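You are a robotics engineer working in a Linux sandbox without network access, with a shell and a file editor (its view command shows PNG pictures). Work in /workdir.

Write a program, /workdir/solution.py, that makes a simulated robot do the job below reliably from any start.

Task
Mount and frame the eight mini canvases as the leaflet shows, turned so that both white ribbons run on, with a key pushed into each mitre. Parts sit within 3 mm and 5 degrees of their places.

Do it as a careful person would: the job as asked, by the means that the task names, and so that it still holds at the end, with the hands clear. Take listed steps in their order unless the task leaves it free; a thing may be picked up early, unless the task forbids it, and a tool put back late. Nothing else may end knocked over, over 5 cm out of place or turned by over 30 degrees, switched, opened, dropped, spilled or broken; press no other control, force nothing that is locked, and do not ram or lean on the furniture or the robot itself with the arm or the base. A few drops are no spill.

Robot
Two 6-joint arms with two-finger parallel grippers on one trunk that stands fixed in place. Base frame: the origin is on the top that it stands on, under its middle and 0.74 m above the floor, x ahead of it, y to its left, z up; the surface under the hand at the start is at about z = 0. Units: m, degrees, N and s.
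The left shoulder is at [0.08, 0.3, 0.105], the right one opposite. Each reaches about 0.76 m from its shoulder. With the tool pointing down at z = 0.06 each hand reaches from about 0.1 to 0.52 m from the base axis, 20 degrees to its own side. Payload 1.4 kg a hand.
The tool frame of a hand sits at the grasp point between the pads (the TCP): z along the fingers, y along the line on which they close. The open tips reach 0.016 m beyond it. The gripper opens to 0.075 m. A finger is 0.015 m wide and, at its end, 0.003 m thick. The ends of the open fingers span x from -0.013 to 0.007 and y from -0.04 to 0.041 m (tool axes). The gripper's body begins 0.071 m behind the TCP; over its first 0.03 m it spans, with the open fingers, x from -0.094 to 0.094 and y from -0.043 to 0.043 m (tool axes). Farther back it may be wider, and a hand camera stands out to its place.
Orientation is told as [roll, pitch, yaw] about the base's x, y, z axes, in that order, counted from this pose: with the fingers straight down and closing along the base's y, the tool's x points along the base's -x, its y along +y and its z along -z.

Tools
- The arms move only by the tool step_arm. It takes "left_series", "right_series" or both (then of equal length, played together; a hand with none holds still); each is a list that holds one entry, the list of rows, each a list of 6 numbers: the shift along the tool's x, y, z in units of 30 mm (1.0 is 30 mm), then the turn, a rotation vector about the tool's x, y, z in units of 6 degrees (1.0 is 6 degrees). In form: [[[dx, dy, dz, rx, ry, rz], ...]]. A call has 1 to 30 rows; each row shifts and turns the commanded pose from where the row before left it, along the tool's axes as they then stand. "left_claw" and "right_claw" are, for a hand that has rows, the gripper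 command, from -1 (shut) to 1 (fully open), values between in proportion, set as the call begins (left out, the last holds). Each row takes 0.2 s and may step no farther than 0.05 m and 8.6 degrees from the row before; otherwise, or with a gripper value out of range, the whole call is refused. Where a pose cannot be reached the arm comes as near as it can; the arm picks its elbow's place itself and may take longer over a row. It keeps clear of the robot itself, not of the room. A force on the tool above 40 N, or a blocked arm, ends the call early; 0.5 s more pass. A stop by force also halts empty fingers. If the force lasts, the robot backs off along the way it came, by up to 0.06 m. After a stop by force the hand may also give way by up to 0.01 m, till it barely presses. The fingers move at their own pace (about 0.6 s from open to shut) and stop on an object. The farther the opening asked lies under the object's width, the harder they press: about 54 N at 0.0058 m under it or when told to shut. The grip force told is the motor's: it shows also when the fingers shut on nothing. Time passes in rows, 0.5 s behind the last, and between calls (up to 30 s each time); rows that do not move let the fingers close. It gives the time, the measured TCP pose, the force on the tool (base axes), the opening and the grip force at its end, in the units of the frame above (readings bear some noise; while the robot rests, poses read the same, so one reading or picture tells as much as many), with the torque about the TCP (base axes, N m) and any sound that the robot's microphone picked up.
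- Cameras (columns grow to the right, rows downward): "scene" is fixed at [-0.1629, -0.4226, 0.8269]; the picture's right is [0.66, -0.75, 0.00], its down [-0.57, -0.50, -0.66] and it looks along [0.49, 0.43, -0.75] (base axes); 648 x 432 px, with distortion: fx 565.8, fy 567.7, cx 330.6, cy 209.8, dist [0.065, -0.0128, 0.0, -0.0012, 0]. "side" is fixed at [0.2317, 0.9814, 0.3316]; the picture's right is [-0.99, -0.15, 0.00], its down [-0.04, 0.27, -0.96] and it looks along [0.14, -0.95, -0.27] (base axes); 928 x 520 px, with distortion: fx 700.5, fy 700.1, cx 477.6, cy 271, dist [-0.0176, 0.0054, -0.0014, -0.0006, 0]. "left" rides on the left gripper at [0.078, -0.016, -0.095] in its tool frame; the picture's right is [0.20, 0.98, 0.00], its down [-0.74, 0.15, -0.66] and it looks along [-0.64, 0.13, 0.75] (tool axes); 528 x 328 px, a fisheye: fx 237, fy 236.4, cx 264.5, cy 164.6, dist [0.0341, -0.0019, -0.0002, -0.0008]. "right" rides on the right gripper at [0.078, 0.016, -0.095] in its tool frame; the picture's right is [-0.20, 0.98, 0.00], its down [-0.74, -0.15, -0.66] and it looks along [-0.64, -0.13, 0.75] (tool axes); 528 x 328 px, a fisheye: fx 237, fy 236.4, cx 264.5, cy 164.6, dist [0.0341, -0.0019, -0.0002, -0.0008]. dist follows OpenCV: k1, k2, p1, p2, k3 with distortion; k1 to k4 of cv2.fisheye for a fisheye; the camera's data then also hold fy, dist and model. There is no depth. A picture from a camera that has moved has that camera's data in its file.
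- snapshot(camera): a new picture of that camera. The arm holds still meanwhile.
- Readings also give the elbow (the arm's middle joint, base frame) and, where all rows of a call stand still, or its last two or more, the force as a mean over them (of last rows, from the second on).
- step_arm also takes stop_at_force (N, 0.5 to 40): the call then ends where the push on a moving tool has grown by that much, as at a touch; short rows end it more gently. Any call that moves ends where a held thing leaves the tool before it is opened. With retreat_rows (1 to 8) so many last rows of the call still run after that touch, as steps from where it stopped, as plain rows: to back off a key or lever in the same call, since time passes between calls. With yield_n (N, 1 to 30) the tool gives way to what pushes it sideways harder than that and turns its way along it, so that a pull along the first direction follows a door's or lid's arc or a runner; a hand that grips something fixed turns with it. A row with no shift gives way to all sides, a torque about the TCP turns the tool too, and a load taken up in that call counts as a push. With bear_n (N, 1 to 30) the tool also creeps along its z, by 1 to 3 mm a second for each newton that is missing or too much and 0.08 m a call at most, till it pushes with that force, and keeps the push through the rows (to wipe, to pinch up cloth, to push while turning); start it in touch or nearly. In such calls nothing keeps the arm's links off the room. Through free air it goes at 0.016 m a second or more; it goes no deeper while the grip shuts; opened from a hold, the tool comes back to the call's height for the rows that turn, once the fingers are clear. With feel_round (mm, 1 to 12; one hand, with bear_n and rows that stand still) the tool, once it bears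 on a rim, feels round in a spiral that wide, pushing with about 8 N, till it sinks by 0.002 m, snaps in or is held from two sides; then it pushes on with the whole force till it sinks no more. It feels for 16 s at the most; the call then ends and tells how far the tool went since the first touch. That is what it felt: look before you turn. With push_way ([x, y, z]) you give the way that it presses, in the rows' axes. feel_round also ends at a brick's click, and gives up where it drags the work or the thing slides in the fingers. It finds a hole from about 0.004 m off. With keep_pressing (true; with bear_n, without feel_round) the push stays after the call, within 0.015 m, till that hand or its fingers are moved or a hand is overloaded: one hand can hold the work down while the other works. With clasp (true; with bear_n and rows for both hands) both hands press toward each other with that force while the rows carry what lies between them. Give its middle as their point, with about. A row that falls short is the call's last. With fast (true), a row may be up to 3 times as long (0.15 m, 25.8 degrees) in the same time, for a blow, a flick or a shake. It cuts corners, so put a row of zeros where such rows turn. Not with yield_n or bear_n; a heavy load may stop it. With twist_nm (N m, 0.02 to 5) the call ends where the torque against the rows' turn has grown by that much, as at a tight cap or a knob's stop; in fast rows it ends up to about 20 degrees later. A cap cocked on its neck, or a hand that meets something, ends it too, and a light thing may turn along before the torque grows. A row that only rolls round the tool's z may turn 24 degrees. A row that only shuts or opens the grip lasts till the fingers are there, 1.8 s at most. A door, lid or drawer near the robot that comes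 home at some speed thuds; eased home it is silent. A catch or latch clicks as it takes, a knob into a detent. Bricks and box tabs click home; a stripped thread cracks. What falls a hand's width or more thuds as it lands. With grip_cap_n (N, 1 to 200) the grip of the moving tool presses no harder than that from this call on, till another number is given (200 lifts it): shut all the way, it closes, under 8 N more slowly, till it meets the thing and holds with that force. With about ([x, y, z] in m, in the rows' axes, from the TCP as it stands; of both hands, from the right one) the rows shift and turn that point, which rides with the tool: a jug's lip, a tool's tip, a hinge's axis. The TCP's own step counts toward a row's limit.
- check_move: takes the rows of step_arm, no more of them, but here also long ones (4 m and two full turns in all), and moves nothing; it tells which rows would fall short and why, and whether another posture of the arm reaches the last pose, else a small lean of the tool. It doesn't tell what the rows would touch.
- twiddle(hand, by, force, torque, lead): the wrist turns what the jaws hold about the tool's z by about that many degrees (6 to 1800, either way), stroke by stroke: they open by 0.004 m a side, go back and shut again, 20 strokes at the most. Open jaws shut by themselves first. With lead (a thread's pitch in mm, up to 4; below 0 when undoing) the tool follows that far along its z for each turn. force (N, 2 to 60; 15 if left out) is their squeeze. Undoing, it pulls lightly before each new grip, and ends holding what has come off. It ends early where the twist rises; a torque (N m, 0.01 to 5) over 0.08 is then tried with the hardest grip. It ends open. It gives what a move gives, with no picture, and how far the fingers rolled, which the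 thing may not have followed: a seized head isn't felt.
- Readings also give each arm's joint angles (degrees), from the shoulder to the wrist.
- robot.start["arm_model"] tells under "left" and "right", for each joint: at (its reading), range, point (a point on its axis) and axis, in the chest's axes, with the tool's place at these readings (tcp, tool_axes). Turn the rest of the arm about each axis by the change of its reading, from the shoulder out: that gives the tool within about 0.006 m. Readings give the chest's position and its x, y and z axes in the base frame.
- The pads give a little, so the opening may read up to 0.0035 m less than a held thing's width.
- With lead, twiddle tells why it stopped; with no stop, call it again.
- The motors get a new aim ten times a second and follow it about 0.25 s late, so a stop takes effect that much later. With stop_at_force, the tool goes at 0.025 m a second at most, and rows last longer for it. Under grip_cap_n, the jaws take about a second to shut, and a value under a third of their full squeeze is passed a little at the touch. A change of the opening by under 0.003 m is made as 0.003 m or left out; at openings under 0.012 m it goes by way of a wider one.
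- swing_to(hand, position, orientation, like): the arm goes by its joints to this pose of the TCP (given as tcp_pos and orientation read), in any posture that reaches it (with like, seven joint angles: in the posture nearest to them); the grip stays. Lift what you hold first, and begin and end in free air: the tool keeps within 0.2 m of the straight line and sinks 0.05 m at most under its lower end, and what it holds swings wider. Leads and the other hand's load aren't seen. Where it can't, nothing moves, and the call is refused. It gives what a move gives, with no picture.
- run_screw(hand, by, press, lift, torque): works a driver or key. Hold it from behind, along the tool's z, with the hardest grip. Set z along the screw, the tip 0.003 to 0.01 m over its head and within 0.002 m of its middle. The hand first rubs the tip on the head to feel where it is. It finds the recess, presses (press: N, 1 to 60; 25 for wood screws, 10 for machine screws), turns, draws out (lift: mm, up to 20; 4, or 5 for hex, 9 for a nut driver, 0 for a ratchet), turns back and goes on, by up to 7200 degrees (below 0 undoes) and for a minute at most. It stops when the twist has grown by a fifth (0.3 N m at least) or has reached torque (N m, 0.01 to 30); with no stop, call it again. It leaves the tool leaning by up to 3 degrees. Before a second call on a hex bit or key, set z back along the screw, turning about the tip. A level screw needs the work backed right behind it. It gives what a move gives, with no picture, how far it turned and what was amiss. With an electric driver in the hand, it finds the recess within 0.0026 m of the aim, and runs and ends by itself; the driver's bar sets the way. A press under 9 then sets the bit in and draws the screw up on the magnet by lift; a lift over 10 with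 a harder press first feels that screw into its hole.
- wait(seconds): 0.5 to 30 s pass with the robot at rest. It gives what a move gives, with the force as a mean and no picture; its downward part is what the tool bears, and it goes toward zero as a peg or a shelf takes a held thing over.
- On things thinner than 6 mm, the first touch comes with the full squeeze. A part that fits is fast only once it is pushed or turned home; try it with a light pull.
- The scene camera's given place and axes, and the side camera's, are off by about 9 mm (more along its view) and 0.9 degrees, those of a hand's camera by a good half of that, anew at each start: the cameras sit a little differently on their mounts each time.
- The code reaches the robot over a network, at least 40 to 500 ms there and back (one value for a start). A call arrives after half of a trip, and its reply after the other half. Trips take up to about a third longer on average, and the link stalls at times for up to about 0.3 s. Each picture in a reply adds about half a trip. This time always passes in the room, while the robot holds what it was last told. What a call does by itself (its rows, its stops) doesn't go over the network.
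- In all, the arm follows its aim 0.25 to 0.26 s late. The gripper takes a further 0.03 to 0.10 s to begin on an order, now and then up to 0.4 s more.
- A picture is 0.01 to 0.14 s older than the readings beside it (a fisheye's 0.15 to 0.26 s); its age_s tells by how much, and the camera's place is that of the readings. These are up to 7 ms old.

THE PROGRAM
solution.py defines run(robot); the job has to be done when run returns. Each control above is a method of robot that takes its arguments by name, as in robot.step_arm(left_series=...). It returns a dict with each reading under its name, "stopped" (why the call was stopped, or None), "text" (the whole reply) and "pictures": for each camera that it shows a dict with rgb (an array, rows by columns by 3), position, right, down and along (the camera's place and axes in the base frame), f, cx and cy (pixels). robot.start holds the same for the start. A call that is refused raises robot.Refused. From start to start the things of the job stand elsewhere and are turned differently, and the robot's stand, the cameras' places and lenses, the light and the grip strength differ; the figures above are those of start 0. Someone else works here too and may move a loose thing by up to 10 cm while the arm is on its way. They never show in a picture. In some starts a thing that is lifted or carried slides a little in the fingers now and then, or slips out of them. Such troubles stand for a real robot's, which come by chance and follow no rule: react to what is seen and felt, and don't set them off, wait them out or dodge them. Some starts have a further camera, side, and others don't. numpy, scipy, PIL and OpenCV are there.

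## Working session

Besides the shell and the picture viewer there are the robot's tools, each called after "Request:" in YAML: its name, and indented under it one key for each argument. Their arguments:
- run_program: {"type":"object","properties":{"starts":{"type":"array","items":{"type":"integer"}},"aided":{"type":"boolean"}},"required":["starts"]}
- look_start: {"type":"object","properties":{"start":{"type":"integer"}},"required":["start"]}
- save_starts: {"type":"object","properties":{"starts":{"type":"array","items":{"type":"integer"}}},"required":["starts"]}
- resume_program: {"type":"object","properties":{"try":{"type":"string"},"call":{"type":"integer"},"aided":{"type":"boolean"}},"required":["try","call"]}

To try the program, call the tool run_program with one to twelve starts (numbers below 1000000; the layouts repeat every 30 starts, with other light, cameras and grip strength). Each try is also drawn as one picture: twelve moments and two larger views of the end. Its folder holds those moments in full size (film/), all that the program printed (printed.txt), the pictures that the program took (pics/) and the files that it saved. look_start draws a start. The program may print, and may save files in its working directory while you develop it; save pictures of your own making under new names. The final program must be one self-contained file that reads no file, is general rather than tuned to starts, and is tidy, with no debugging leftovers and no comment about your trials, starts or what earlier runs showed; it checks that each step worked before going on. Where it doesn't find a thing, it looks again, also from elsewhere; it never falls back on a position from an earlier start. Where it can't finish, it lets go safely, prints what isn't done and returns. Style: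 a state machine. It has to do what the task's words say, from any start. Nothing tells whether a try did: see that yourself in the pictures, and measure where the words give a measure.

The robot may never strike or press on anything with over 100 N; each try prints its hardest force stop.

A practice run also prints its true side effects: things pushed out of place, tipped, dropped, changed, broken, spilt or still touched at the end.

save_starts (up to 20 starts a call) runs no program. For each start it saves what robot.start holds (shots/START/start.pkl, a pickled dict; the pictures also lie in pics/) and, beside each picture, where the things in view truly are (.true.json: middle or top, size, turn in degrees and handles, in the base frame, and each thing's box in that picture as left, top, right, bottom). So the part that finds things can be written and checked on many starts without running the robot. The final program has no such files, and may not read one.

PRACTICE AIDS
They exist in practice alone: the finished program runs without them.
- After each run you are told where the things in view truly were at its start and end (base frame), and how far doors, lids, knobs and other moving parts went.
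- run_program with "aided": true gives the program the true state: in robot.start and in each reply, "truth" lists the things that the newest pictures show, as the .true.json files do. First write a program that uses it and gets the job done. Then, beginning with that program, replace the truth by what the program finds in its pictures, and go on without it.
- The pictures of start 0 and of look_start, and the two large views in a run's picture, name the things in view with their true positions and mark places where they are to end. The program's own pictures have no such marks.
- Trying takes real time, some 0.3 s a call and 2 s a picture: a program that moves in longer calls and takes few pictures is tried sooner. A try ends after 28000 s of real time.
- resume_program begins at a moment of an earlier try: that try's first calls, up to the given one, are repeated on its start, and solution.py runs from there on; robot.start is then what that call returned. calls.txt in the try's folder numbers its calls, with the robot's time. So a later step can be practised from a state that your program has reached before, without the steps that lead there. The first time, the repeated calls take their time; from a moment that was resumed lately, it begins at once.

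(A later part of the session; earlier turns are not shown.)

```bash
cd /workdir && cat src/h_planner.py src/d_shapes.py
```

```text
# --------------------------------------------------------------------------------------
# Planning: clearances, ways through the air, grips
# --------------------------------------------------------------------------------------

PARKED = np.array([0, -30, 100, 70, 90, 0]) * DEG
PINCH = np.array([-0.001, 0, 0.011])  # the middle of the pads' ends, in the tool's axes
TIP_HEIGHT = {"canvas": 0.005, "long bar": 0.007, "short bar": 0.007, "key": 0.0105}
ROLLING_DEPTH = 0.009  # how far down the pads reach on a part that has to be rolled
PICK_GAP, NARROW_GAP, RELEASE_GAP = 0.016, 0.008, 0.006  # how much wider than the part the fingers stand
PICK_HOVER, PLACE_HOVER = 0.05, 0.04
SPOT_HEIGHT = 0.003  # over the table, of the poses at which a part is planned to be set down
AIR_GAP, TIGHT_GAP = 0.012, 0.0012

ARM_BALLS = {  # link: balls (x, y, z, radius) with some room to spare
    1: np.array([(0, 0, z, 0.05) for z in (0.06, 0.12, 0.18, 0.264)]),
    2: np.array([(-0.06, 0, z, 0.045) for z in (0.04, 0.11, 0.18, 0.245)]),
    3: np.array([(0, 0, 0.04, 0.045), (-0.05, 0, 0.074, 0.042), (-0.09, 0, 0.074, 0.042)]),
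}
UPPER_ARM_GIRTH = (0, 0.066, 0.17), (0.037, 0.025, 0.025)  # its radius along its length, toward the hand


@functools.cache
def hand_balls(opening, side):
    balls = [(x, y, -0.085, 0.032) for x in (-0.066, -0.043, -0.02) for y in (-0.035, 0.035)]
    balls += [(-0.044, 0, -0.13, 0.042), (-0.044, 0, -0.166, 0.042),
              (0.083, -0.017 * side, -0.101, 0.022), (0.035, -0.01 * side, -0.118, 0.018)]
    for z in (0.0148, 0.011, 0.006, -0.002, -0.011, -0.025, -0.043, -0.064):
        front, back, inner, outer = (np.interp(-z, -FINGER[:, 0], FINGER[:, i]) for i in range(1, 5))
        radius = (outer - inner) / 2
        balls += [(x, sign * (opening / 2 + inner + radius), z, radius)
                  for x in np.linspace(front - radius, (back if z > -0.06 else -0.094) + radius, 3) for sign in (1, -1)]
    return np.array(balls)


def load_balls(part, in_hand):
    """Points round a part that is held at this pose in the tool's axes."""
    x, y, height = part.size
    points = list(itertools.product(np.linspace(-x, x, 2 + int(x / 0.012)), (-y, y), (0, height)))
    return np.c_[apply(in_hand, points), np.zeros(len(points))]


def placed_balls(frames, hand):
    """The balls (postures, n, 4) of an arm whose hand is covered by the balls `hand`; these come last."""
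    placed = []
    for link, balls in [*ARM_BALLS.items(), (6, hand)]:
        centres = apply(frames[link], balls[:, :3])
        placed.append(np.concatenate([centres, np.broadcast_to(balls[:, 3:], (len(centres), len(balls), 1))], -1))
    return np.concatenate(placed, 1)


def arm_balls(arm, q, hand):
    return placed_balls([arm.foot() @ T for T in links(q + arm.bend(q), arm.side)[:6]] + [arm.tool(q)], hand)


def ball_gaps(a, b):
    return (np.linalg.norm(a[:, :, None, :3] - b[:, None, :, :3], axis=-1) - a[:, :, None, 3] - b[:, None, :, 3]
            ).min((1, 2))


def standing(x, y, half_x, half_y, height):
    return shift(x, y, height / 2), (half_x, half_y, height / 2)


def bench_boxes(scene):
    """What stands round the board: the walls, the leaflet and the neighbouring kit's leaflet.

    While the board's place is unknown, all beyond the space between the arms counts as taken.
    """
    if scene.board.pose is None:
        return [standing(0.99, 0, 0.5, 2, 0.12), standing(1.05, 0, 0.5, 2, 2),
                standing(0, -0.91, 2, 0.5, 2), standing(0, 0.91, 2, 0.5, 2)]
    boxes = [standing(0.925, 0, 0.5, 2, 2), standing(0, -1.11, 2, 0.5, 2)]
    for low, high in (scene.leaflet_places[[0, -1]] + (-LEAFLET_HALF, LEAFLET_HALF), (0.41, 1.0)):
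        y, half = (low + high) / 2, (high - low) / 2 + 0.003
        boxes += [(LEAFLET_PLANE @ shift(0.018, y, LEAFLET_LENGTH / 2), (0.02, half, LEAFLET_LENGTH / 2)),
                  standing(0.37, y, 0.06, half, 0.12), standing(0.33, y, 0.1, half, 0.005)]
    return [(scene.board.pose @ T, half) for T, half in boxes]


def board_boxes(board):
    """The board, and the trays of the neighbouring kit."""
    boxes = [standing(0, 0, *JIG_HALF, BOARD_TOP), standing(-0.042, 0.424, 0.058, 0.076, 0.013),
             standing(-0.041, 0.428, 0.049, 0.07, 0.032), standing(0.081, 0.423, 0.029, 0.075, 0.009),
             standing(0.085, 0.425, 0.022, 0.068, 0.026), standing(0.055, 0.63, 0.15, 0.095, 0.065)]
    boxes += [standing(x, y, 0.017, 0.017, BLOCK_TOP) for x, y in BLOCKS]
    boxes += [standing(x, y, 0.004, 0.004, DOWEL_TOP) for x, y in DOWELS]
    return [(board @ T, half) for T, half in boxes]


def robot_boxes():
    """The leaning mast with its foot, and the arms' feet. The controller takes their plates for taller than they are."""
    boxes = [(shift(0.028) @ turn(1, -21 * DEG), (0.018, 0.016, 1)), standing(0, 0, 0.043, 0.043, 0.05)]
    return boxes + [standing(*shoulder(side)[:2], *size) for side in (1, -1)
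                    for size in ((0.033, 0.033, 0.13), (0.024, 0.095, 0.049))]


class Room:
    """What an arm has to keep clear of. With `parked`, the other arm is taken to be out of the way."""

    def __init__(self, scene, arm, without=(), parked=False):
        self.arm, other = arm, scene.other(arm)
        self.table = 0.0 if arm.load else 0.002  # a part may sit deeper in the fingers than was meant
        self.robot, self.tall = robot_boxes(), bench_boxes(scene)
        self.low = [standing(*shoulder(side)[:2], 0.038, 0.1, 0.004) for side in (1, -1)]
        self.low += [part.box() for part in scene.parts if part.pose is not None and not part.holder
                     and part not in without]
        if scene.board.pose is not None:
            self.low += board_boxes(scene.board.pose)
        body = hand_balls(FULL_OPENING, other.side)
        self.other = arm_balls(other, (PARKED if parked else other.q)[None], np.vstack([body[:10], body[10::7]]))

    def gaps(self, q, opening, load=None):
        """The least clearance at each of the postures q.

        The table, whose height is sure, may come nearer than other things; the robot itself has to stay farther off.
        """
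        hand = hand_balls(round(opening, 3), self.arm.side)
        hand = hand if load is None else np.vstack([hand, load])
        balls = arm_balls(self.arm, q, hand)
        centres, radii = balls[..., :3].reshape(-1, 3), balls[..., 3].ravel()
        gaps = np.minimum(box_distance(centres, self.tall) - radii, 6 * (centres[:, 2] - radii - self.table))
        low = centres[:, 2] - radii < 0.08
        if low.any():
            gaps[low] = np.minimum(gaps[low], box_distance(centres[low], self.low) - radii[low])
        return np.minimum.reduce([gaps.reshape(len(q), -1).min(1), ball_gaps(balls, self.other) - 0.01,
                                  self.own_gaps(q, hand) / 3])

    def own_gaps(self, q, hand):
        """How far the forearm and the hand are from where the controller, going by its readings, would stop them."""
        frames = links(q, self.arm.side)
        balls = placed_balls(frames, hand)[:, 4:]
        local = (balls[..., :3] - frames[1][:, None, :3, 3]) @ frames[1][:, :3, :3]
        along = np.clip(local[..., 2], 0, 0.17)
        upper_arm = np.linalg.norm(local - along[..., None] * (0, 0, 1), axis=-1) - np.interp(along, *UPPER_ARM_GIRTH)
        body = box_distance(balls[..., :3].reshape(-1, 3), self.robot).reshape(len(q), -1)
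        return (np.minimum(upper_arm - 0.009, body - 0.016) - balls[..., 3]).min(1)

    def is_free(self, path, opening, load):
        """Whether a way through joint waypoints is clear and keeps above the things on the table."""
        steps = [np.linspace(a, b, int(abs((b - a) * (1, 1, 1, 0.6, 0.5, 0.4)).max() / (2.5 * DEG)) + 2)
                 for a, b in itertools.pairwise(path)]
        q = np.vstack(steps)
        hand = hand_balls(round(opening, 3), self.arm.side)
        balls = arm_balls(self.arm, q, hand if load is None else np.vstack([hand, load]))
        heights = (balls[..., 2] - balls[..., 3]).min(1)
        if heights.min() < min(0.045, heights[0], heights[-1]) - 0.002:
            return False
        least = min(AIR_GAP, self.gaps(q[[0, -1]], opening, load).min() - 0.001)
        return all(self.gaps(q[first::3], opening, load).min() >= least for first in range(min(3, len(q))))

    def way(self, start, goal, opening, load=None):
        """Joint waypoints from start to goal, or None."""
        def raised(q, angle):
            return q - np.array([0, 1, 0, -0.6, 0, 0]) * angle * DEG

        def length(path):
            return np.linalg.norm(np.diff(path, axis=0) * (1, 1, 0.8, 0.5, 0.5, 0.4), axis=1).sum()

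        chance, middle = np.random.default_rng(0), (start + goal) / 2
        paths = [[], *([raised(middle, a)] for a in (5, 12)), *([raised(start, a), raised(goal, a)] for a in (6, 14))]
        for _ in range(150):
            ends = [q + chance.random() * (PARKED - q) * (0, 1, 1, 1, 1, 0) for q in (start, goal)]
            ends = np.array(ends) + chance.normal(size=(2, 6)) * np.array([12, 6, 8, 8, 5, 20]) * DEG
            paths.append(list(ends) if chance.random() < 0.6 else [ends.mean(0)])
        paths = [np.array([start, *np.clip(np.reshape(vias, (-1, 6)), JOINT_LOW + 3 * DEG, JOINT_HIGH - 3 * DEG), goal])
                 for vias in paths]
        return next((path[1:] for path in sorted(paths, key=length) if self.is_free(path, opening, load)), None)


def strain(q):
    """How awkward postures are: infinite beyond the arm's limits, small in the middle of them."""
    margin = np.minimum(q - JOINT_LOW, JOINT_HIGH - q).min(-1)
    bend = q[..., 2] - np.arctan2(FOREARM_DROP, FOREARM)
    cost = (np.maximum(0, 1 - margin / (12 * DEG)) ** 2 + 3 * np.maximum(0, 1 - bend / (55 * DEG)) ** 2
            + 0.5 * ((q[..., 4] - np.pi / 2) / (45 * DEG)) ** 2 + 0.1 * (q[..., 1] / (60 * DEG)) ** 2)
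    return np.where((margin > 2.5 * DEG) & (bend > 10 * DEG), cost, np.inf)


@functools.cache
def grips(kind, height, rolled, awkward):
    """Tool poses in a part's axes, and what speaks against each.

    Skew and leaning ones only serve to fetch a part. `awkward` adds those for parts that are hard to get at.
    """
    yaws = {"canvas": [a + b for a in (0, 90, 180, 270) for b in (0, -12, 12, -24, 24)],
            "key": range(0, 360, 15)}.get(kind, (0, 180))
    offsets = {"canvas": {0: 0, 0.016: 1.0}, "key": {0: 0},
               "long bar": {0.025: 0, 0.045: 0.3, 0: 0.5, 0.065: 0.8, -0.025: 1.0, -0.05: 1.5, 0.105: 4, -0.09: 4},
               "short bar": {0: 0, 0.02: 0.3, -0.02: 0.2, 0.045: 2}}[kind]
    stances = {(0, height - ROLLING_DEPTH if rolled else TIP_HEIGHT[kind]): 0}  # the lean and the tips' height
    if awkward:
        offsets |= {"canvas": {0.021: 1.6}, "key": {0.005: 0.7, -0.005: 0.7}}.get(kind, {})
        leans = (0, 8, -8) if kind == "canvas" else (0, 11, -11, 22, -22)
        stances |= {(lean, 0.5 * height): 0.5 + 0.08 * abs(lean) for lean in leans} | {(0, height - 0.004): 2.0}
    pitches = (0, -10, -20, -32, -42, 10, 20, 28, 36, 43, 48) + awkward * (-5, -15, -26, -37, 51)
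    tips = np.array([(FINGER[0, i], 0, FINGER_TIP) for i in (1, 2)])
    poses, costs = [], []
    for yaw, pitch, offset, (lean, tip) in itertools.product(yaws, pitches, offsets, stances):
        tilted = DOWN @ turn(1, -pitch * DEG)
        x, z = apply(tilted, PINCH)[0], apply(tilted, tips)[:, 2].min()
        skew = abs(wrap(yaw, 90))
        if skew < 20 or not offset:
            poses.append(turn(2, yaw * DEG) @ shift(-x - offset, 0, tip) @ turn(0, lean * DEG) @ shift(z=-z) @ tilted)
            costs.append(offsets[offset] + stances[lean, tip] + (pitch / 30) ** 2
                         + (skew > 0) * (0.6 + 0.02 * min(skew, 24)))
    return np.array(poses), np.array(costs)


def grip_width(part, grip):
    return abs(grip[..., :3, 1]) @ (np.array(part.size) * (2, 2, 1))


def is_square(part, grip):
    """Whether the pads lie on the faces by which the part is put on."""
    faces = {"canvas": [0, 1], "key": [0]}.get(part.kind, [1])
    return abs(grip[..., faces, 1]).max(-1) > np.cos(5 * DEG)


def pick_poses(tool):
    """From the hover down to the grip, along the fingers."""
    return tool[..., None, :, :] @ np.array([shift(z=-PICK_HOVER * share) for share in (1, 0.3, 0)])


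def place_poses(tool):
    """From the hover straight down to the place."""
    return np.array([shift(z=PLACE_HOVER * share) for share in (1, 0.3, 0)]) @ tool[..., None, :, :]


def lies_flat(T):
    """Whether a part at this pose lies on the table itself."""
    return tilt_of(T) < 8 * DEG and T[2, 3] < 0.004


# An arm takes a part with a grip (a tool pose in the part's axes) and puts it at a goal. That is
# one of the part's seats or, with `seat` None, a free spot on the table.
Carry = collections.namedtuple("Carry", "cost arm grip goal seat")


class Planner:
    """Finds the easiest way to bring a part to one of the seats."""

    def __init__(self, scene, part, seats, awkward=False):
        self.part, self.seats = part, seats
        self.rooms = {arm: Room(scene, arm, [part], parked=True) for arm in scene.arms}
        self.goals = np.array([scene.board.pose @ seat @ shift(z=0.004 * (part.kind == "key")) for seat in seats])
        self.grips, costs = grips(part.kind, part.size[2], part.roll > 0, awkward)
        self.grip_costs = costs + 0.3 * part.setbacks * np.random.default_rng(part.setbacks).random(len(costs))

    def costs(self, arm, poses, grips, taking, thorough=True):
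        """How hard it is to take or put the part at each pose with each grip; `thorough` minds what is in the way."""
        q = arm.joints((pick_poses if taking else place_poses)(poses[:, None] @ grips))
        costs = strain(q).max(-1) * (0.5 if taking else 1)
        openings = grip_width(self.part, grips).round(3) + (NARROW_GAP if taking else RELEASE_GAP)
        for opening in np.unique(openings) if thorough else ():
            able = np.isfinite(costs) & (openings == opening)
            if able.any():
                gaps = self.rooms[arm].gaps(q[able].reshape(-1, 6), opening).reshape(able.sum(), -1).min(1)
                costs[able] += np.where(gaps > TIGHT_GAP, taking * np.maximum(0, 1 - gaps / 0.007), np.inf)
        return costs

    def holds(self, usable):
        """The ways to have the part in a hand: an arm, the easiest of the usable grips, and their costs."""
        part, holds = self.part, []
        if part.holder:
            return [(part.holder, inv(part.pose)[None], np.zeros(1))] * bool(usable(inv(part.pose)))
        chosen = usable(self.grips)
        for arm in self.rooms:
            costs = self.grip_costs[chosen] + self.costs(arm, part.pose[None], self.grips[chosen], True)[0]
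            easiest = np.argsort(costs)[:min(120, np.isfinite(costs).sum())]
            holds.append((arm, self.grips[chosen][easiest], costs[easiest]))
        return [hold for hold in holds if len(hold[1])]

    def best(self, holds, goals, thorough):
        """The easiest carry to one of the goals, with that goal's index in place of a seat."""
        carries = [Carry(np.inf, None, None, None, 0)]
        for arm, poses, costs in holds:
            totals = costs + self.costs(arm, goals, poses, False, thorough)
            goal, grip = np.unravel_index(totals.argmin(), totals.shape)
            carries.append(Carry(totals[goal, grip], arm, poses[grip], goals[goal], goal))
        return min(carries, key=lambda carry: carry.cost)

    def direct(self):
        holds = [] if self.part.roll else self.holds(lambda poses: is_square(self.part, poses))
        carry = self.best(holds, self.goals, False)
        return carry._replace(seat=self.seats[carry.seat])

    def by_way_of(self, spots, clutter):
        """The easiest carry to one of the spots, counting what it takes to go on from there."""
        holds = self.holds(lambda poses: np.ones(poses.shape[:-2], bool))
        grips, costs = (values[is_square(self.part, self.grips)] for values in (self.grips, self.grip_costs))
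        seating = {arm: costs + self.costs(arm, self.goals, grips, False).min(0) for arm in self.rooms}

        def total(index, thorough):
            there = np.min([(costs + self.costs(arm, spots[index], poses, False, thorough)).min(1)
                            for arm, poses, costs in holds], 0)
            onward = 8 + 10 * np.linalg.norm(spots[index, :2, 3] - (0.25, 0), axis=1)
            for arm in () if self.part.roll else self.rooms:
                taking = self.costs(arm, shift(z=-SPOT_HEIGHT) @ spots[index], grips, True, thorough)
                onward = np.minimum(onward, (seating[arm] + taking).min(1))
            return 0.8 + 0.4 * there + onward + clutter[index]

        bounds, cost, best = total(slice(None), False) if holds and len(spots) else [], np.inf, 0
        for tried, i in enumerate(np.argsort(bounds)[:150]):
            if bounds[i] < cost and (tried < 30 or cost > bounds[i] + 3):
                cost, best = min((cost, best), (total([i], True)[0], i))
        return self.best(holds if cost < np.inf else [], spots[best:best + 1], True)._replace(cost=cost, seat=None)
# --------------------------------------------------------------------------------------
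# The kit and the hand as solid models. A part's origin is the middle of its underside
# --------------------------------------------------------------------------------------

BOARD_HALF, BOARD_TOP = (0.095, 0.160), 0.014
JIG_HALF, JIG_TOP, CLEAT_TOP, CLEAT_WIDTH = (0.1063, 0.1712), 0.0053, 0.0126, 0.0098
PLINTH_HALF, PLINTH_TOP, BLOCK_HALF, BLOCK_TOP = 0.021, 0.0223, 0.0161, 0.0293
DOWEL_RADIUS, DOWEL_TOP = 0.004, 0.031
BLOCKS = list(itertools.product((0.0325, -0.0325), (0.0975, 0.0325, -0.0325, -0.0975)))
DOWELS = [(a * x, b * y) for x, y in ((0.0825, 0.090), (0.035, 0.1475)) for a in (1, -1) for b in (1, -1)]
FRAME_HALF = (0.0825, 0.1475)  # to the bars' middle lines
BAR_MITRE = {"long bar": 0.147, "short bar": 0.082}  # from a bar's middle to that of a mitre
BAR_HALF_WIDTH, BAR_HEIGHT, MITRE_GAP, HOLE_RADIUS = 0.01292, 0.01985, 0.00013, 0.00456
BAR_HALF_LENGTH = {"long bar": 0.160, "short bar": 0.095}
BAR_HOLE = {"long bar": 0.090, "short bar": 0.035}
SLOT_INSET = 0.00405  # from the middle of a mitre toward the frame's inside
SLOT_HALF, SLOT_WAIST, SLOT_FLOOR = (0.0122, 0.0070), 0.0037, 0.010
CANVAS_HALF, CANVAS_HEIGHT, CANVAS_SEAT = 0.0248, 0.0154, 0.022
KEY_HALF, KEY_WAIST, KEY_HEIGHT = (0.01187, 0.0064), 0.0035, 0.0178

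# The leaflet leans back behind the board (board's axes). Where it stands along that plane has to be seen.
LEAFLET_PLANE, LEAFLET_HALF, LEAFLET_LENGTH = shift(0.227) @ turn(1, 30 * DEG), 0.21, 0.306
LEAFLET_PLACES = np.arange(-0.15, 0.1, 0.004)

# The leaflet's picture, seen from the robot: the far row, then the near one, from left to right.
# With each colour, how far its ribbon runs off the canvas's x axis at one edge, the middle and the other edge (mm).
RIBBONS = {"purple": (-17, -6, 8), "blue": (15, 15, 11), "teal": (2, -12, -16), "green": (-15, -7, 7),
           "pink": (-15, -10, 3), "red": (13, 14, 13), "orange": (4, -10, -15), "yellow": (-14, -4, 10)}
COLOURS = list(RIBBONS)

# Cross-sections of a finger: height, front edge, back edge, inner face, outer face (tool axes).
FINGER = np.array([(16, 7, -4.4, 0.2, 2.76), (6.2, 6.9, -13.5, 0.06, 4.57), (-11, 7, -28.8, 0.94, 7.56),
                   (-43, 7, -58, 2.96, 20.9), (-64, 7, -62, 3.5, 24)]) * MM
FINGER_TIP = 0.016
FULL_OPENING = 0.075


def seats(kind, colour=None):
    """The places, in the board's axes, that such a part may take."""
    if kind == "canvas":
        return [flat(*BLOCKS[COLOURS.index(colour)], -90 * DEG, CANVAS_SEAT)]
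    if kind == "long bar":
        return [flat(a * FRAME_HALF[0], 0, -a * 90 * DEG, BOARD_TOP) for a in (1, -1)]
    if kind == "short bar":
        return [flat(0, b * FRAME_HALF[1], (1 - b) * 90 * DEG, BOARD_TOP) for b in (1, -1)]
    x, y = np.add(FRAME_HALF, (BAR_MITRE["short bar"], BAR_MITRE["long bar"])) / 2 - SLOT_INSET * np.sqrt(0.5)
    return [flat(a * x, b * y, -a * b * 45 * DEG + flip, BOARD_TOP + SLOT_FLOOR)
            for a in (1, -1) for b in (1, -1) for flip in (0, np.pi)]


@functools.cache
def board_shape():
    shape = Shape()
    shape.prism(rectangle(*BOARD_HALF), JIG_TOP, BOARD_TOP, "board")
    shape.ring(rectangle(*BOARD_HALF), BOARD_TOP, 8 * MM)
    for x, y in BLOCKS:
        shape.prism(rectangle(PLINTH_HALF, PLINTH_HALF, x, y), BOARD_TOP, PLINTH_TOP, "board", 14 * MM)
        shape.prism(rectangle(BLOCK_HALF, BLOCK_HALF, x, y), PLINTH_TOP, BLOCK_TOP, "pale", 8 * MM)
    for x, y in DOWELS:
        shape.prism(circle(DOWEL_RADIUS, x, y), BOARD_TOP, DOWEL_TOP - MM, "dowel")
        shape.ring(circle(DOWEL_RADIUS, x, y), BOARD_TOP, 5 * MM)
        shape.uprights(circle(DOWEL_RADIUS, x, y), BOARD_TOP, DOWEL_TOP - MM, 5 * MM)
    shape.prism(rectangle(*JIG_HALF), 0, JIG_TOP, "pale", 30 * MM)
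    half = CLEAT_WIDTH / 2
    for a in (1, -1):
        for cleat in (rectangle(half, 0.120, a * (JIG_HALF[0] - half)),
                      rectangle(0.060, half, 0, a * (JIG_HALF[1] - half))):
            shape.prism(cleat, JIG_TOP, CLEAT_TOP, "pale")
            shape.ring(cleat, CLEAT_TOP, 25 * MM)
    return shape


@functools.cache
def bar_shape(kind):
    """A mitred bar along x, with its outer edge at +y, two holes and half a slot in each mitre."""
    shape, width = Shape(), BAR_HALF_WIDTH
    along, inward = unit(np.array([1.0, 1.0])), unit(np.array([-1.0, 1.0]))
    middle = np.array([BAR_MITRE[kind], 0])
    face, slot = middle + MITRE_GAP * inward, middle - SLOT_INSET * along
    neck, back = slot + MITRE_GAP * inward, slot + SLOT_HALF[0] * inward
    end = np.array([(face[0] - face[1] - width, -width), neck - SLOT_WAIST * along, back - SLOT_HALF[1] * along,
                    back + SLOT_HALF[1] * along, neck + SLOT_WAIST * along, (face[0] - face[1] + width, width)])
    plain = end[2, 0]
    shape.prism(rectangle(plain, width), 0, BAR_HEIGHT, "bar")
    for sign in (1, -1):
        for piece in ([(plain, -width), *end[:3]], [end[2], end[3], (end[3, 0], width), (plain, width)],
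                      [*end[3:], (end[3, 0], width)]):
            shape.prism(np.array(piece) * (sign, 1), 0, BAR_HEIGHT, "bar")
        shape.prism(end[1:5] * (sign, 1), 0, SLOT_FLOOR, "bar")
        corners = end * (sign, 1)
        for a, b in itertools.pairwise(corners):
            shape.edge((*a, BAR_HEIGHT), (*b, BAR_HEIGHT), 2 * MM)
        shape.edge((*corners[0], 0), (*corners[-1], 0), 4 * MM)
        shape.uprights(corners[[0, -1]], 0, BAR_HEIGHT, 4 * MM)
        hole = circle(HOLE_RADIUS, sign * BAR_HOLE[kind])
        shape.prism(hole, -0.01 * MM, BAR_HEIGHT + 0.01 * MM, "hole")
        for z in (0, BAR_HEIGHT):
            shape.ring(hole, z, 5 * MM)
    for (x, y), z in itertools.product(end[[0, -1]], (0, BAR_HEIGHT)):
        shape.edge((-x, y, z), (x, y, z), 6 * MM)
    shape.landmarks = np.flatnonzero(np.hypot(abs(shape.points[:, 0]) - BAR_HOLE[kind], shape.points[:, 1]) < 0.006)
    return shape


@functools.cache
def canvas_shape(colour):
    shape = Shape()
    shape.prism(rectangle(CANVAS_HALF, CANVAS_HALF), 0, CANVAS_HEIGHT, colour, 4 * MM)
    return shape


@functools.cache
def key_shape():
    shape, (x, y) = Shape(), KEY_HALF
    outline = np.array([(x, y), (0, KEY_WAIST), (-x, y), (-x, -y), (0, -KEY_WAIST), (x, -y)])
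    shape.prism(outline[[0, 1, 4, 5]], 0, KEY_HEIGHT, "key")
    shape.prism(outline[1:5], 0, KEY_HEIGHT, "key")
    shape.ring(outline, 0, 2.5 * MM)
    shape.ring(outline, KEY_HEIGHT, 2.5 * MM)
    shape.uprights(outline, 0, KEY_HEIGHT, 3 * MM)
    return shape


@functools.cache
def part_model(kind, colour, roll):
    """A part that has rolled about its length by so many quarter turns.

    Gives its shape, its size (half length, half width, height), and where its upright axes have gone.
    """
    if kind == "canvas":
        shape, (x, y, height) = canvas_shape(colour), (CANVAS_HALF, CANVAS_HALF, CANVAS_HEIGHT)
    elif kind == "key":
        shape, (x, y, height) = key_shape(), (*KEY_HALF, KEY_HEIGHT)
    else:
        shape, (x, y, height) = bar_shape(kind), (BAR_HALF_LENGTH[kind], BAR_HALF_WIDTH, BAR_HEIGHT)
    size = (x, height / 2, 2 * y) if roll % 2 else (x, y, height)
    axes = shift(z=size[2] / 2) @ turn(0, roll * np.pi / 2) @ shift(z=-height / 2)
    return shape.moved(axes), size, axes


@functools.cache
def shade_shape():
    """The floor of a slot, as it looks under a key."""
    shape = Shape()
    shape.prism(rectangle(0.016, 0.012), 0, 0.2 * MM, "shade")
    return shape


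@functools.cache
def hand_shape(opening):
    shape = Shape()
    for sign in (1, -1):
        levels = np.array([[(front, inner, z), (front, outer, z), (back, outer, z), (back, inner, z)]
                           for z, front, back, inner, outer in FINGER])
        levels = (levels + (0, opening / 2, 0)) * (1, sign, 1)
        for lower, upper in itertools.pairwise(levels):
            shape.solid(np.vstack([lower, upper]), "finger")
        for level, corner in itertools.product(range(3), (0, 1, 3)):
            shape.edge(levels[level, corner], levels[level + 1, corner], 3 * MM if level else 2 * MM)
        shape.edge(levels[0, 0], levels[0, 1], 0.7 * MM)
    shape.solid(list(itertools.product((-0.094, 0.009), (-0.065, 0.065), (-0.058, -0.075))), "finger")
    return shape
```

```bash
cd /workdir && cat src/g_scene.py src/j_views.py src/f_belief.py
```

```text
# --------------------------------------------------------------------------------------
# The scene: the board and the parts, followed with the hand cameras
# --------------------------------------------------------------------------------------

ON_TABLE = spread((0, 0, 0.2), (0.08, 0.08, 0))
MODEL_ERROR = spread(0.07, 0.05)


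def lying(shift_mm, turn_deg):
    """The covariance of a thing that lies on the table."""
    return ON_TABLE + spread((shift_mm, shift_mm, 0), (0, 0, turn_deg))


class Part(Body):
    """`seat` is its place in the board's axes, from the time that it has been put there.

    `roll` tells by how many quarter turns it lies off upright. Its shape, size and pose go by the face that is down.
    """

    def __init__(self, belief, kind, colour=None):
        super().__init__(belief)
        self.kind, self.colour, self.seat = kind, colour, None
        self.material = colour or kind.split()[-1]
        self.name = f"{colour} canvas" if colour else kind
        self.setbacks = self.detours = self.absences = self.doubts = self.slot_votes = self.slot_looks = 0
        self.lay(0)

    def lay(self, roll):
        self.roll = roll % (2 if self.kind == "key" else 4)
        self.shape, self.size, self.upright_axes = part_model(self.kind, self.colour, self.roll)

    def turn_over(self):
        """Takes a bar to lie just as it does, but with its slots in the opposite face."""
        self.lay(2 - self.roll)
        self.pose, self.seat, self.slot_votes = self.pose @ turn(2, np.pi), None, -self.slot_votes
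        rates = np.eye(len(self.belief.covariance))[self.block]
        self.belief.derive(self, carry_over(turn(2, np.pi)) @ rates)

    def box(self, T=None):
        x, y, height = self.size
        return (self.place() if T is None else T) @ shift(z=height / 2), (x, y, height / 2)


class Scene:
    def __init__(self, robot):
        self.robot, self.belief = robot, Belief()
        self.arms = [Arm(robot, name, self.belief) for name in ("left", "right")]
        self.board = Body(self.belief, board_shape())
        self.leaflet_places = LEAFLET_PLACES
        self.parts = [Part(self.belief, "canvas", colour) for colour in COLOURS]
        self.parts += [Part(self.belief, kind) for kind in ["short bar"] * 2 + ["long bar"] * 2 + ["key"] * 4]

    def other(self, arm):
        return self.arms[arm is self.arms[0]]

    def known(self):
        return [body for body in [self.board] + self.parts if body.pose is not None]

    def snapshot(self, arm):
        picture = Picture(self.robot.snapshot(camera=arm.name)["pictures"][arm.name])
        picture.pose = arm.camera()
        return picture

    def find_mount(self, arm, picture):
        """Finds how the camera sits on the hand from the outline of the open fingers."""
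        picture.pose = arm.nominal_mount
        lever = carry_over(arm.nominal_mount)
        fit = Fit(picture, [(hand_shape(FULL_OPENING), np.eye(4))], lever @ spread((3, 3, 6), 0.35) @ lever.T)
        if fit.shares[0] > 0.6:
            arm.mount = inv(fit.pose()) @ arm.nominal_mount
        return fit.shares[0] > 0.6

    def hiding(self, arm, but=()):
        """What may hide things from this arm's camera."""
        things = [(hand_shape(round(arm.finger_gap(), 4)), arm.tool())]
        things += [(shade_shape(), T) for T in self.shaded_slots(arm)]
        return things + [(body.shape, body.place()) for body in self.known() if body not in but]

    def shaded_slots(self, arm):
        """The floors of the slots that this arm holds a key close over."""
        if not arm.load or arm.load.kind != "key":
            return []
        return [T for T in self.board.pose @ seats("key")[::2] if np.linalg.norm((arm.load.place() - T)[:3, 3]) < 0.025]

    def match(self, arm, picture, bodies):
        picture.pose = arm.camera()
        rates = np.vstack([motion_rates(body, body.place()) - motion_rates(arm, body.place()) for body in bodies])
        covariance = rates @ self.belief.covariance @ rates.T + block_diag(*[MODEL_ERROR] * len(bodies))
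        return rates, Fit(picture, [(body.shape, body.place()) for body in bodies], covariance,
                          self.hiding(arm, bodies))

    def observe(self, arm, picture, bodies, least=0.45):
        """Corrects the belief with those of the bodies that the picture shows, and returns them."""
        bodies, settled = list(bodies), False
        while bodies:
            rates, fit = self.match(arm, picture, bodies)
            shown = [body for body, share, count in zip(bodies, fit.shares, fit.counts) if share > least and count > 7]
            if not shown:
                break
            if len(shown) < len(fit.outlines):
                bodies = shown
                continue
            settled = settled or abs(fit.motion.reshape(-1, 6) / np.repeat((2 * MM, DEG), 3)).max() < 1
            self.belief.update(rates, fit, firm=settled)
            if settled:
                return shown
            settled = True
        return []

    def recheck(self, arm, picture, part, leeway):
        """Tells whether the part has plainly moved, by no more than the leeway; the belief then goes with it."""
        _, tight = self.match(arm, picture, [part])
        loose = Fit(picture, tight.bodies, tight.covariance + leeway, tight.others)
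        doubt = tight.covariance + np.linalg.solve(loose.covariance @ loose.information + np.eye(6), loose.covariance)
        surprise = loose.motion @ np.linalg.solve(doubt, loose.motion)
        moved = surprise > 30 and loose.counts[0] > 12 and loose.shares[0] > max(0.55, tight.shares[0] - 0.02)
        if moved:
            part.correct(loose.motion)
            self.belief.loosen(part, leeway / 4)
        return moved

    def nearby(self, arm, reach=0.24):
        """The known things near a hand's camera."""
        camera = arm.camera()[:3, 3]
        near = [part for part in self.parts if part.pose is not None
                and box_distance(camera[None], [part.box()])[0] < reach]
        return [self.board] + near


def box_distance(points, boxes):
    """How far each point is from the nearest of the (pose, half sizes) boxes."""
    frames, halves = np.array([T for T, _ in boxes]), np.array([half for _, half in boxes])
    local = points @ frames[:, :3, :3] - frames[:, None, :3, 3] @ frames[:, :3, :3]
    beyond = abs(local) - halves[:, None]
    return (np.sqrt((np.maximum(beyond, 0) ** 2).sum(-1)) + np.minimum(beyond.max(-1), 0)).min(0)


# --------------------------------------------------------------------------------------
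# Looking the table over
# --------------------------------------------------------------------------------------

CELL = 0.005  # of maps of the table
COARSE = 3  # pixels to a ray, where a whole picture is foreseen
SURVEY_OPENING = 0.012
TIPPING_MARGIN = 10 * DEG


def grid(xs, ys, z=0.0):
    return np.stack([*np.meshgrid(xs, ys, indexing="ij"), np.full((len(xs), len(ys)), z)], -1)


def grown(mask, pixels):
    disc = cv2.getStructuringElement(cv2.MORPH_ELLIPSE, (2 * pixels + 1, 2 * pixels + 1))
    return cv2.dilate(mask.astype(np.uint8), disc) > 0


def balanced_hsv(rgb, table):
    """Hue, saturation and value of colours, in a light in which the table is white."""
    return cv2.cvtColor((rgb / table).astype(np.float32), cv2.COLOR_RGB2HSV)


def behind(eye, points, boxes, balls=np.zeros((0, 4))):
    """Which points are hidden from the eye by one of the boxes or balls."""
    lines, hidden = points - eye, np.zeros(len(points), bool)
    for T, half in boxes:
        start, along = apply(inv(T), eye), lines @ T[:3, :3] + 1e-12
        a, b = (-start - half) / along, (half - start) / along
        hidden |= np.maximum(np.minimum(a, b).max(1), 0) < np.minimum(np.maximum(a, b).min(1), 1)
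    centres = balls[:, :3] - eye
    ahead = unit(lines) @ centres.T
    return hidden | ((ahead > 0) & ((centres ** 2).sum(1) - ahead ** 2 < balls[:, 3] ** 2)).any(1)


class View:
    """A hand camera's picture and what it should show. The table is in sight where it is `clear`."""

    def __init__(self, scene, arm, picture):
        self.scene, self.arm, self.picture = scene, arm, picture
        picture.pose = arm.camera()
        pixels = picture.lattice(COARSE)
        self.rays = picture.rays(pixels.reshape(-1, 2))
        eye, rays = picture.pose[:3, 3], self.rays @ picture.pose[:3, :3].T
        points = eye + rays * (eye[2] / np.maximum(-rays[:, 2:], 1e-3))
        room, own = Room(scene, arm), arm_balls(arm, arm.q[None], np.zeros((0, 4)))[0]
        hidden = behind(eye, points, room.robot[::2] + room.robot[1:2], np.vstack([own[:8], room.other[0]]))
        hidden |= np.isfinite(look_along(picture.pose, self.rays, scene.hiding(arm)[:1])[0])
        hidden |= ~picture.inside(pixels.reshape(-1, 2)) | (np.linalg.norm(points - eye, axis=1) > 0.6)
        self.past_robot = ~grown(self.enlarged(hidden), 2)
        if scene.board.pose is not None:
            hidden |= behind(eye, points, room.tall)
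        self.clear = ~grown(self.enlarged(hidden), 2)
        self.renderings = {}
        soft = cv2.GaussianBlur(picture.rgb, (0, 0), 0.7)
        ground = soft[self.clear & self.enlarged(np.isinf(self.foreseen()[0]))]
        grey = ground[np.ptp(ground, axis=1) < 0.2 * ground.max(1)]
        self.hsv = balanced_hsv(soft, np.median(grey if len(grey) > 500 else soft.reshape(-1, 3), 0))

    def foreseen(self, but=None):
        """For each ray, the depth and the colour (hue, saturation, value) that the known things give."""
        depth, colours = np.full(len(self.rays), np.inf), np.zeros((len(self.rays), 3), np.float32)
        for body in self.scene.known():
            if body is not but:
                if body not in self.renderings:
                    self.renderings[body] = look_along(self.picture.pose, self.rays, [(body.shape, body.place())])
                nearer = self.renderings[body][0] < depth
                depth[nearer], colours[nearer] = (values[nearer] for values in self.renderings[body])
        return depth, balanced_hsv(colours[None], MATERIALS["table"][0])[0]

    def enlarged(self, values):
        """From one value a ray to one a pixel."""
        width, height = self.picture.size
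        values = values.reshape(-(-height // COARSE), -1, *values.shape[1:])
        return values.repeat(COARSE, 0).repeat(COARSE, 1)[:height, :width]

    def shows(self, points):
        return self.picture.lookup(self.picture.pixels(points), self.clear)

    def guess_board(self):
        """Where the table, as seen from above, looks most like the board, and how much so."""
        def tones(rgb):
            return np.sqrt(cv2.GaussianBlur(rgb, (0, 0), 0.8))

        plan = grid(*(np.arange(CELL / 2 - half, half, CELL) for half in (0.11, 0.175)))
        eye = shift(z=50)
        _, pattern = look_along(eye, unit(plan.reshape(-1, 3) - eye[:3, 3]), [(board_shape(), np.eye(4))])
        pattern, n = pattern.reshape(plan.shape), 110
        middle = self.picture.pose[:2, 3]
        points = grid(*(middle[:, None] + np.arange(-n, n + 1) * CELL), PLINTH_TOP)
        top, shown = self.picture.sample(self.picture.pixels(points)), self.shows(points)
        top[~shown] = np.median(self.picture.rgb[self.clear], 0)
        guesses = []
        for yaw in range(-88, 90, 4):
            turned = cv2.warpAffine(top, cv2.getRotationMatrix2D((n, n), -yaw, 1), top.shape[:2],
                                    borderMode=cv2.BORDER_REPLICATE)
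            scores = cv2.matchTemplate(tones(turned), tones(pattern), cv2.TM_CCOEFF_NORMED)
            best = np.unravel_index(scores.argmax(), scores.shape)
            offset = (best + (np.array(pattern.shape[:2]) - 1) / 2 - n) * CELL
            guesses.append((flat(*middle, yaw * DEG) @ shift(*offset), scores[best]))
        return max(guesses, key=lambda guess: guess[1])


def sharpness(eye, points):
    """How well things on the table show from the eye, from 0 to 1."""
    distance = np.linalg.norm(points - eye, axis=-1)
    return np.clip((0.52 - distance * np.sqrt(distance / eye[..., 2])) / 0.2, 0, 1)


class Survey:
    """Chooses the postures to look from. `wanted` tells how much each of the `spots` calls for a look."""

    def __init__(self, scene):
        self.scene = scene
        spots = grid(np.arange(-0.04, 0.8, 0.025), np.arange(-1, 1, 0.025)).reshape(-1, 3)
        reach = np.min([np.linalg.norm(spots - shoulder(arm.side), axis=1) for arm in scene.arms], 0)
        self.spots = spots[reach < 0.74]
        self.wanted = np.zeros(len(self.spots))
        self.map = grid(np.arange(-0.05, 0.75, CELL), np.arange(-0.9, 0.9, CELL))
        self.bare = np.zeros(self.map.shape[:2], bool)
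        self.leaflet_votes = np.zeros(len(LEAFLET_PLACES))
        self.outlooks = {arm: self.sample_outlooks(arm) for arm in scene.arms}

    def sample_outlooks(self, arm):
        """Random postures with the hand high and the camera looking down, and how well each shows each spot."""
        low, high = np.array([(-110, -35, 45, 40, 45, -112), (110, 50, 130, 85, 135, 112)]) * DEG
        q = np.random.default_rng(0).uniform(low, high, (8000, 6))
        balls, cameras = arm_balls(arm, q, hand_balls(FULL_OPENING, arm.side)), forward(q, arm.side) @ arm.mount
        good = ((balls[:, 8:, 2] - balls[:, 8:, 3]).min(1) > 0.08) & (cameras[:, 2, 2] < -0.68)
        q, cameras = q[good][:1200], cameras[good][:1200]
        lens = Picture(self.scene.robot.start["pictures"][arm.name])
        pixels = lens.lattice(1)
        depth, _ = look_along(arm.mount, lens.rays(pixels.reshape(-1, 2)), [(hand_shape(SURVEY_OPENING), np.eye(4))])
        clear = ~grown(np.isfinite(depth).reshape(pixels.shape[:2]) | ~lens.inside(pixels), 22)
        return q, np.array([lens.lookup(lens.project(apply(inv(T), self.spots)), clear)
                            * sharpness(T[:3, 3], self.spots) for T in cameras], np.float32)

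    def want(self, middle, radius, weight=1.0):
        """Calls for looks round a place."""
        wanted = weight * np.exp(-0.5 * (np.linalg.norm(self.spots[:, :2] - middle[:2], axis=1) / radius) ** 2)
        self.wanted = np.maximum(self.wanted, wanted * (box_distance(self.spots, bench_boxes(self.scene)) > 0))

    def move_on(self, arms):
        """Takes one of the arms to where its camera shows most of what is wanted, and returns it."""
        options = []
        for arm in arms:
            q, coverage = self.outlooks[arm]
            effort = abs(q - arm.q).max(1) + abs(self.scene.other(arm).q - PARKED).max()
            gains = coverage @ self.wanted / (1 + effort / (400 * DEG))
            gains *= Room(self.scene, arm, parked=True).gaps(q, FULL_OPENING) > 0.025
            options += [(gains[i], arm, i) for i in np.argsort(-gains)[:8]]
        for _, arm, i in sorted(options, key=lambda option: -option[0]):
            q, coverage = self.outlooks[arm]
            park(self.scene, self.scene.other(arm))
            self.wanted *= 1 - 0.4 * coverage[i]
            coverage[i] = 0
            try:
                travel(self.scene, arm, q[i], SURVEY_OPENING)
                return arm
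            except NoWay:
                continue
        raise NoWay

    def note(self, view):
        """Takes in what a view shows. Spots where something unexplained lies stay wanted."""
        picture, eye = view.picture, view.picture.pose[:3, 3]
        covered = view.enlarged(np.isfinite(view.foreseen()[0]))
        bare = (view.hsv[..., 1] < 0.13) & (abs(view.hsv[..., 2] - 1) < 0.55) & view.clear & ~covered
        settled = ~grown(~(bare | grown(covered, 4)), 2) & view.clear
        self.wanted *= 1 - 0.8 * picture.lookup(picture.pixels(self.spots), settled) * sharpness(eye, self.spots)
        self.bare |= picture.lookup(picture.pixels(self.map), bare) & (sharpness(eye, self.map) > 0.2)

    def note_leaflet(self, view):
        """Narrows down where the leaflet stands, by where its white margins could show against the table."""
        picture, plane = view.picture, self.scene.board.pose @ LEAFLET_PLANE
        for sign, place in itertools.product((1, -1), range(len(LEAFLET_PLACES))):
            edge = LEAFLET_PLACES[place] + sign * LEAFLET_HALF
            points = grid(edge + sign * np.array([-7, -5, 5, 8, 12]) * MM, np.linspace(0.011, 0.07, 12))
            points = apply(plane, points[..., [2, 0, 1]])
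            pixels = picture.pixels(points)
            if picture.lookup(pixels, view.past_robot).all() and np.linalg.norm(points[0, 0] - picture.pose[:3, 3]) < 0.42:
                tones = np.log(picture.sample(pixels).min(-1) + 5)
                steps = tones[:2].mean(0) - tones[2:].max(0)
                self.leaflet_votes[place] += np.clip((min(steps[:2].mean(), np.median(steps)) - 0.06) / 0.08, -0.5, 1)
        self.scene.leaflet_places = LEAFLET_PLACES[self.leaflet_votes > self.leaflet_votes.max() - 1.2]

    def free_spots(self, part):
        """Poses at which a part could be set down, and what speaks against each, such as ground not seen bare.

        A part that is not upright is tilted so far that it tips onto its next face.
        """
        chance, n = np.random.default_rng(0), 6000
        poses = from_vectors(chance.uniform((0.08, -0.6, 0), (0.58, 0.6, 0), (n, 3)),
                             chance.uniform(-np.pi, np.pi, (n, 1)) * (0, 0, 1))
        ground = grid(*(np.linspace(-half, half, int(half / 0.006) + 2) for half in np.add(part.size[:2], 0.018)))
        ground = apply(poses, ground.reshape(-1, 3)) + (0, 0, 0.002)
        cells = np.clip((ground - self.map[0, 0])[..., :2] / CELL + 0.5, 0, np.array(self.bare.shape) - 1).astype(int)
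        under = box_distance(ground.reshape(-1, 3), [part.box()]).reshape(n, -1) < 0.015
        clutter = 1 - (self.bare[cells[..., 0], cells[..., 1]] | under).mean(1)
        room = Room(self.scene, self.scene.arms[0], [part])
        free = [i for i in np.flatnonzero(clutter < 0.2)[:900]
                if box_distance(ground[i], room.low + room.tall + room.robot).min() > 0][:350]
        ways = (0,) if not part.roll else (0, 1, -1) if part.kind == "key" or part.roll == 2 else (0, part.roll - 2)
        tilt = np.arctan2(2 * part.size[1], part.size[2]) + TIPPING_MARGIN
        spots = np.concatenate([poses[free] @ turn(0, way * tilt) for way in ways])
        costs = np.concatenate([10 * clutter[free] + 6 * (part.roll > 0 and not way) for way in ways])
        return shift(z=SPOT_HEIGHT) @ resting(spots, skin(part.shape, 150)[0], []), costs
# --------------------------------------------------------------------------------------
# What is known of the arms, the cameras and the things, in one Kalman filter
# --------------------------------------------------------------------------------------

class Belief:
    """The joint covariance of all members. A member has a `block` and can `correct` itself."""

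    def __init__(self):
        self.covariance = np.zeros((0, 0))
        self.members = []

    def add(self, member, covariance):
        member.block = slice(len(self.covariance), len(self.covariance) + len(covariance))
        self.covariance = block_diag(self.covariance, covariance)
        self.members.append(member)

    def fade(self, block, kept, covariance):
        """Keeps that share of what is known of a block; the rest goes back to a prior."""
        self.covariance[block] *= kept
        self.covariance[:, block] *= kept
        self.covariance[block, block] += (1 - kept ** 2) * covariance

    def loosen(self, member, covariance):
        self.covariance[member.block, member.block] += covariance

    def derive(self, member, rates):
        """The member's error becomes `rates` times the errors of all."""
        change = np.eye(len(self.covariance))
        change[member.block] = rates
        self.covariance = change @ self.covariance @ change.T

    def update(self, rates, fit, firm=True):
        """Takes in a fit of motions that are `rates` times the errors of all."""
        gain = np.linalg.solve(fit.covariance, rates @ self.covariance).T
        change = gain @ fit.motion
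        for member in self.members:
            member.correct(change[member.block])
        if firm:
            left = np.linalg.solve(fit.covariance @ fit.information + np.eye(len(rates)), fit.covariance)
            self.covariance -= gain @ (fit.covariance - left) @ gain.T
            self.covariance = (self.covariance + self.covariance.T) / 2


class Body:
    """A thing or a fixed camera. Its `pose` is in the base frame, or in the tool's while it is held."""

    def __init__(self, belief, shape=None):
        self.belief, self.shape = belief, shape
        self.pose = self.holder = None
        belief.add(self, np.zeros((6, 6)))

    def correct(self, change):
        if self.pose is not None:
            self.pose = self.pose @ from_vector(change)

    def place(self):
        return self.holder.tool() @ self.pose if self.holder else self.pose

    def assume(self, T, covariance, anchor=None):
        """Forgets what was known: the body is at T, give or take, relative to an arm or body, if one is given."""
        self.pose, self.holder = T, None
        self.belief.derive(self, motion_rates(anchor, T) if anchor else 0)
        self.belief.loosen(self, covariance)


def motion_rates(member, T):
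    """How a frame T that rides on an arm's tool or on a body moves with the errors of all."""
    rates = np.zeros((6, len(member.belief.covariance)))
    if isinstance(member, Arm):
        rates[:, member.block] = carry_over(inv(T) @ member.tool()) @ member.sensitivity()
        return rates
    rates[:, member.block] = carry_over(inv(T) @ member.place())
    return rates + motion_rates(member.holder, T) if member.holder else rates
```

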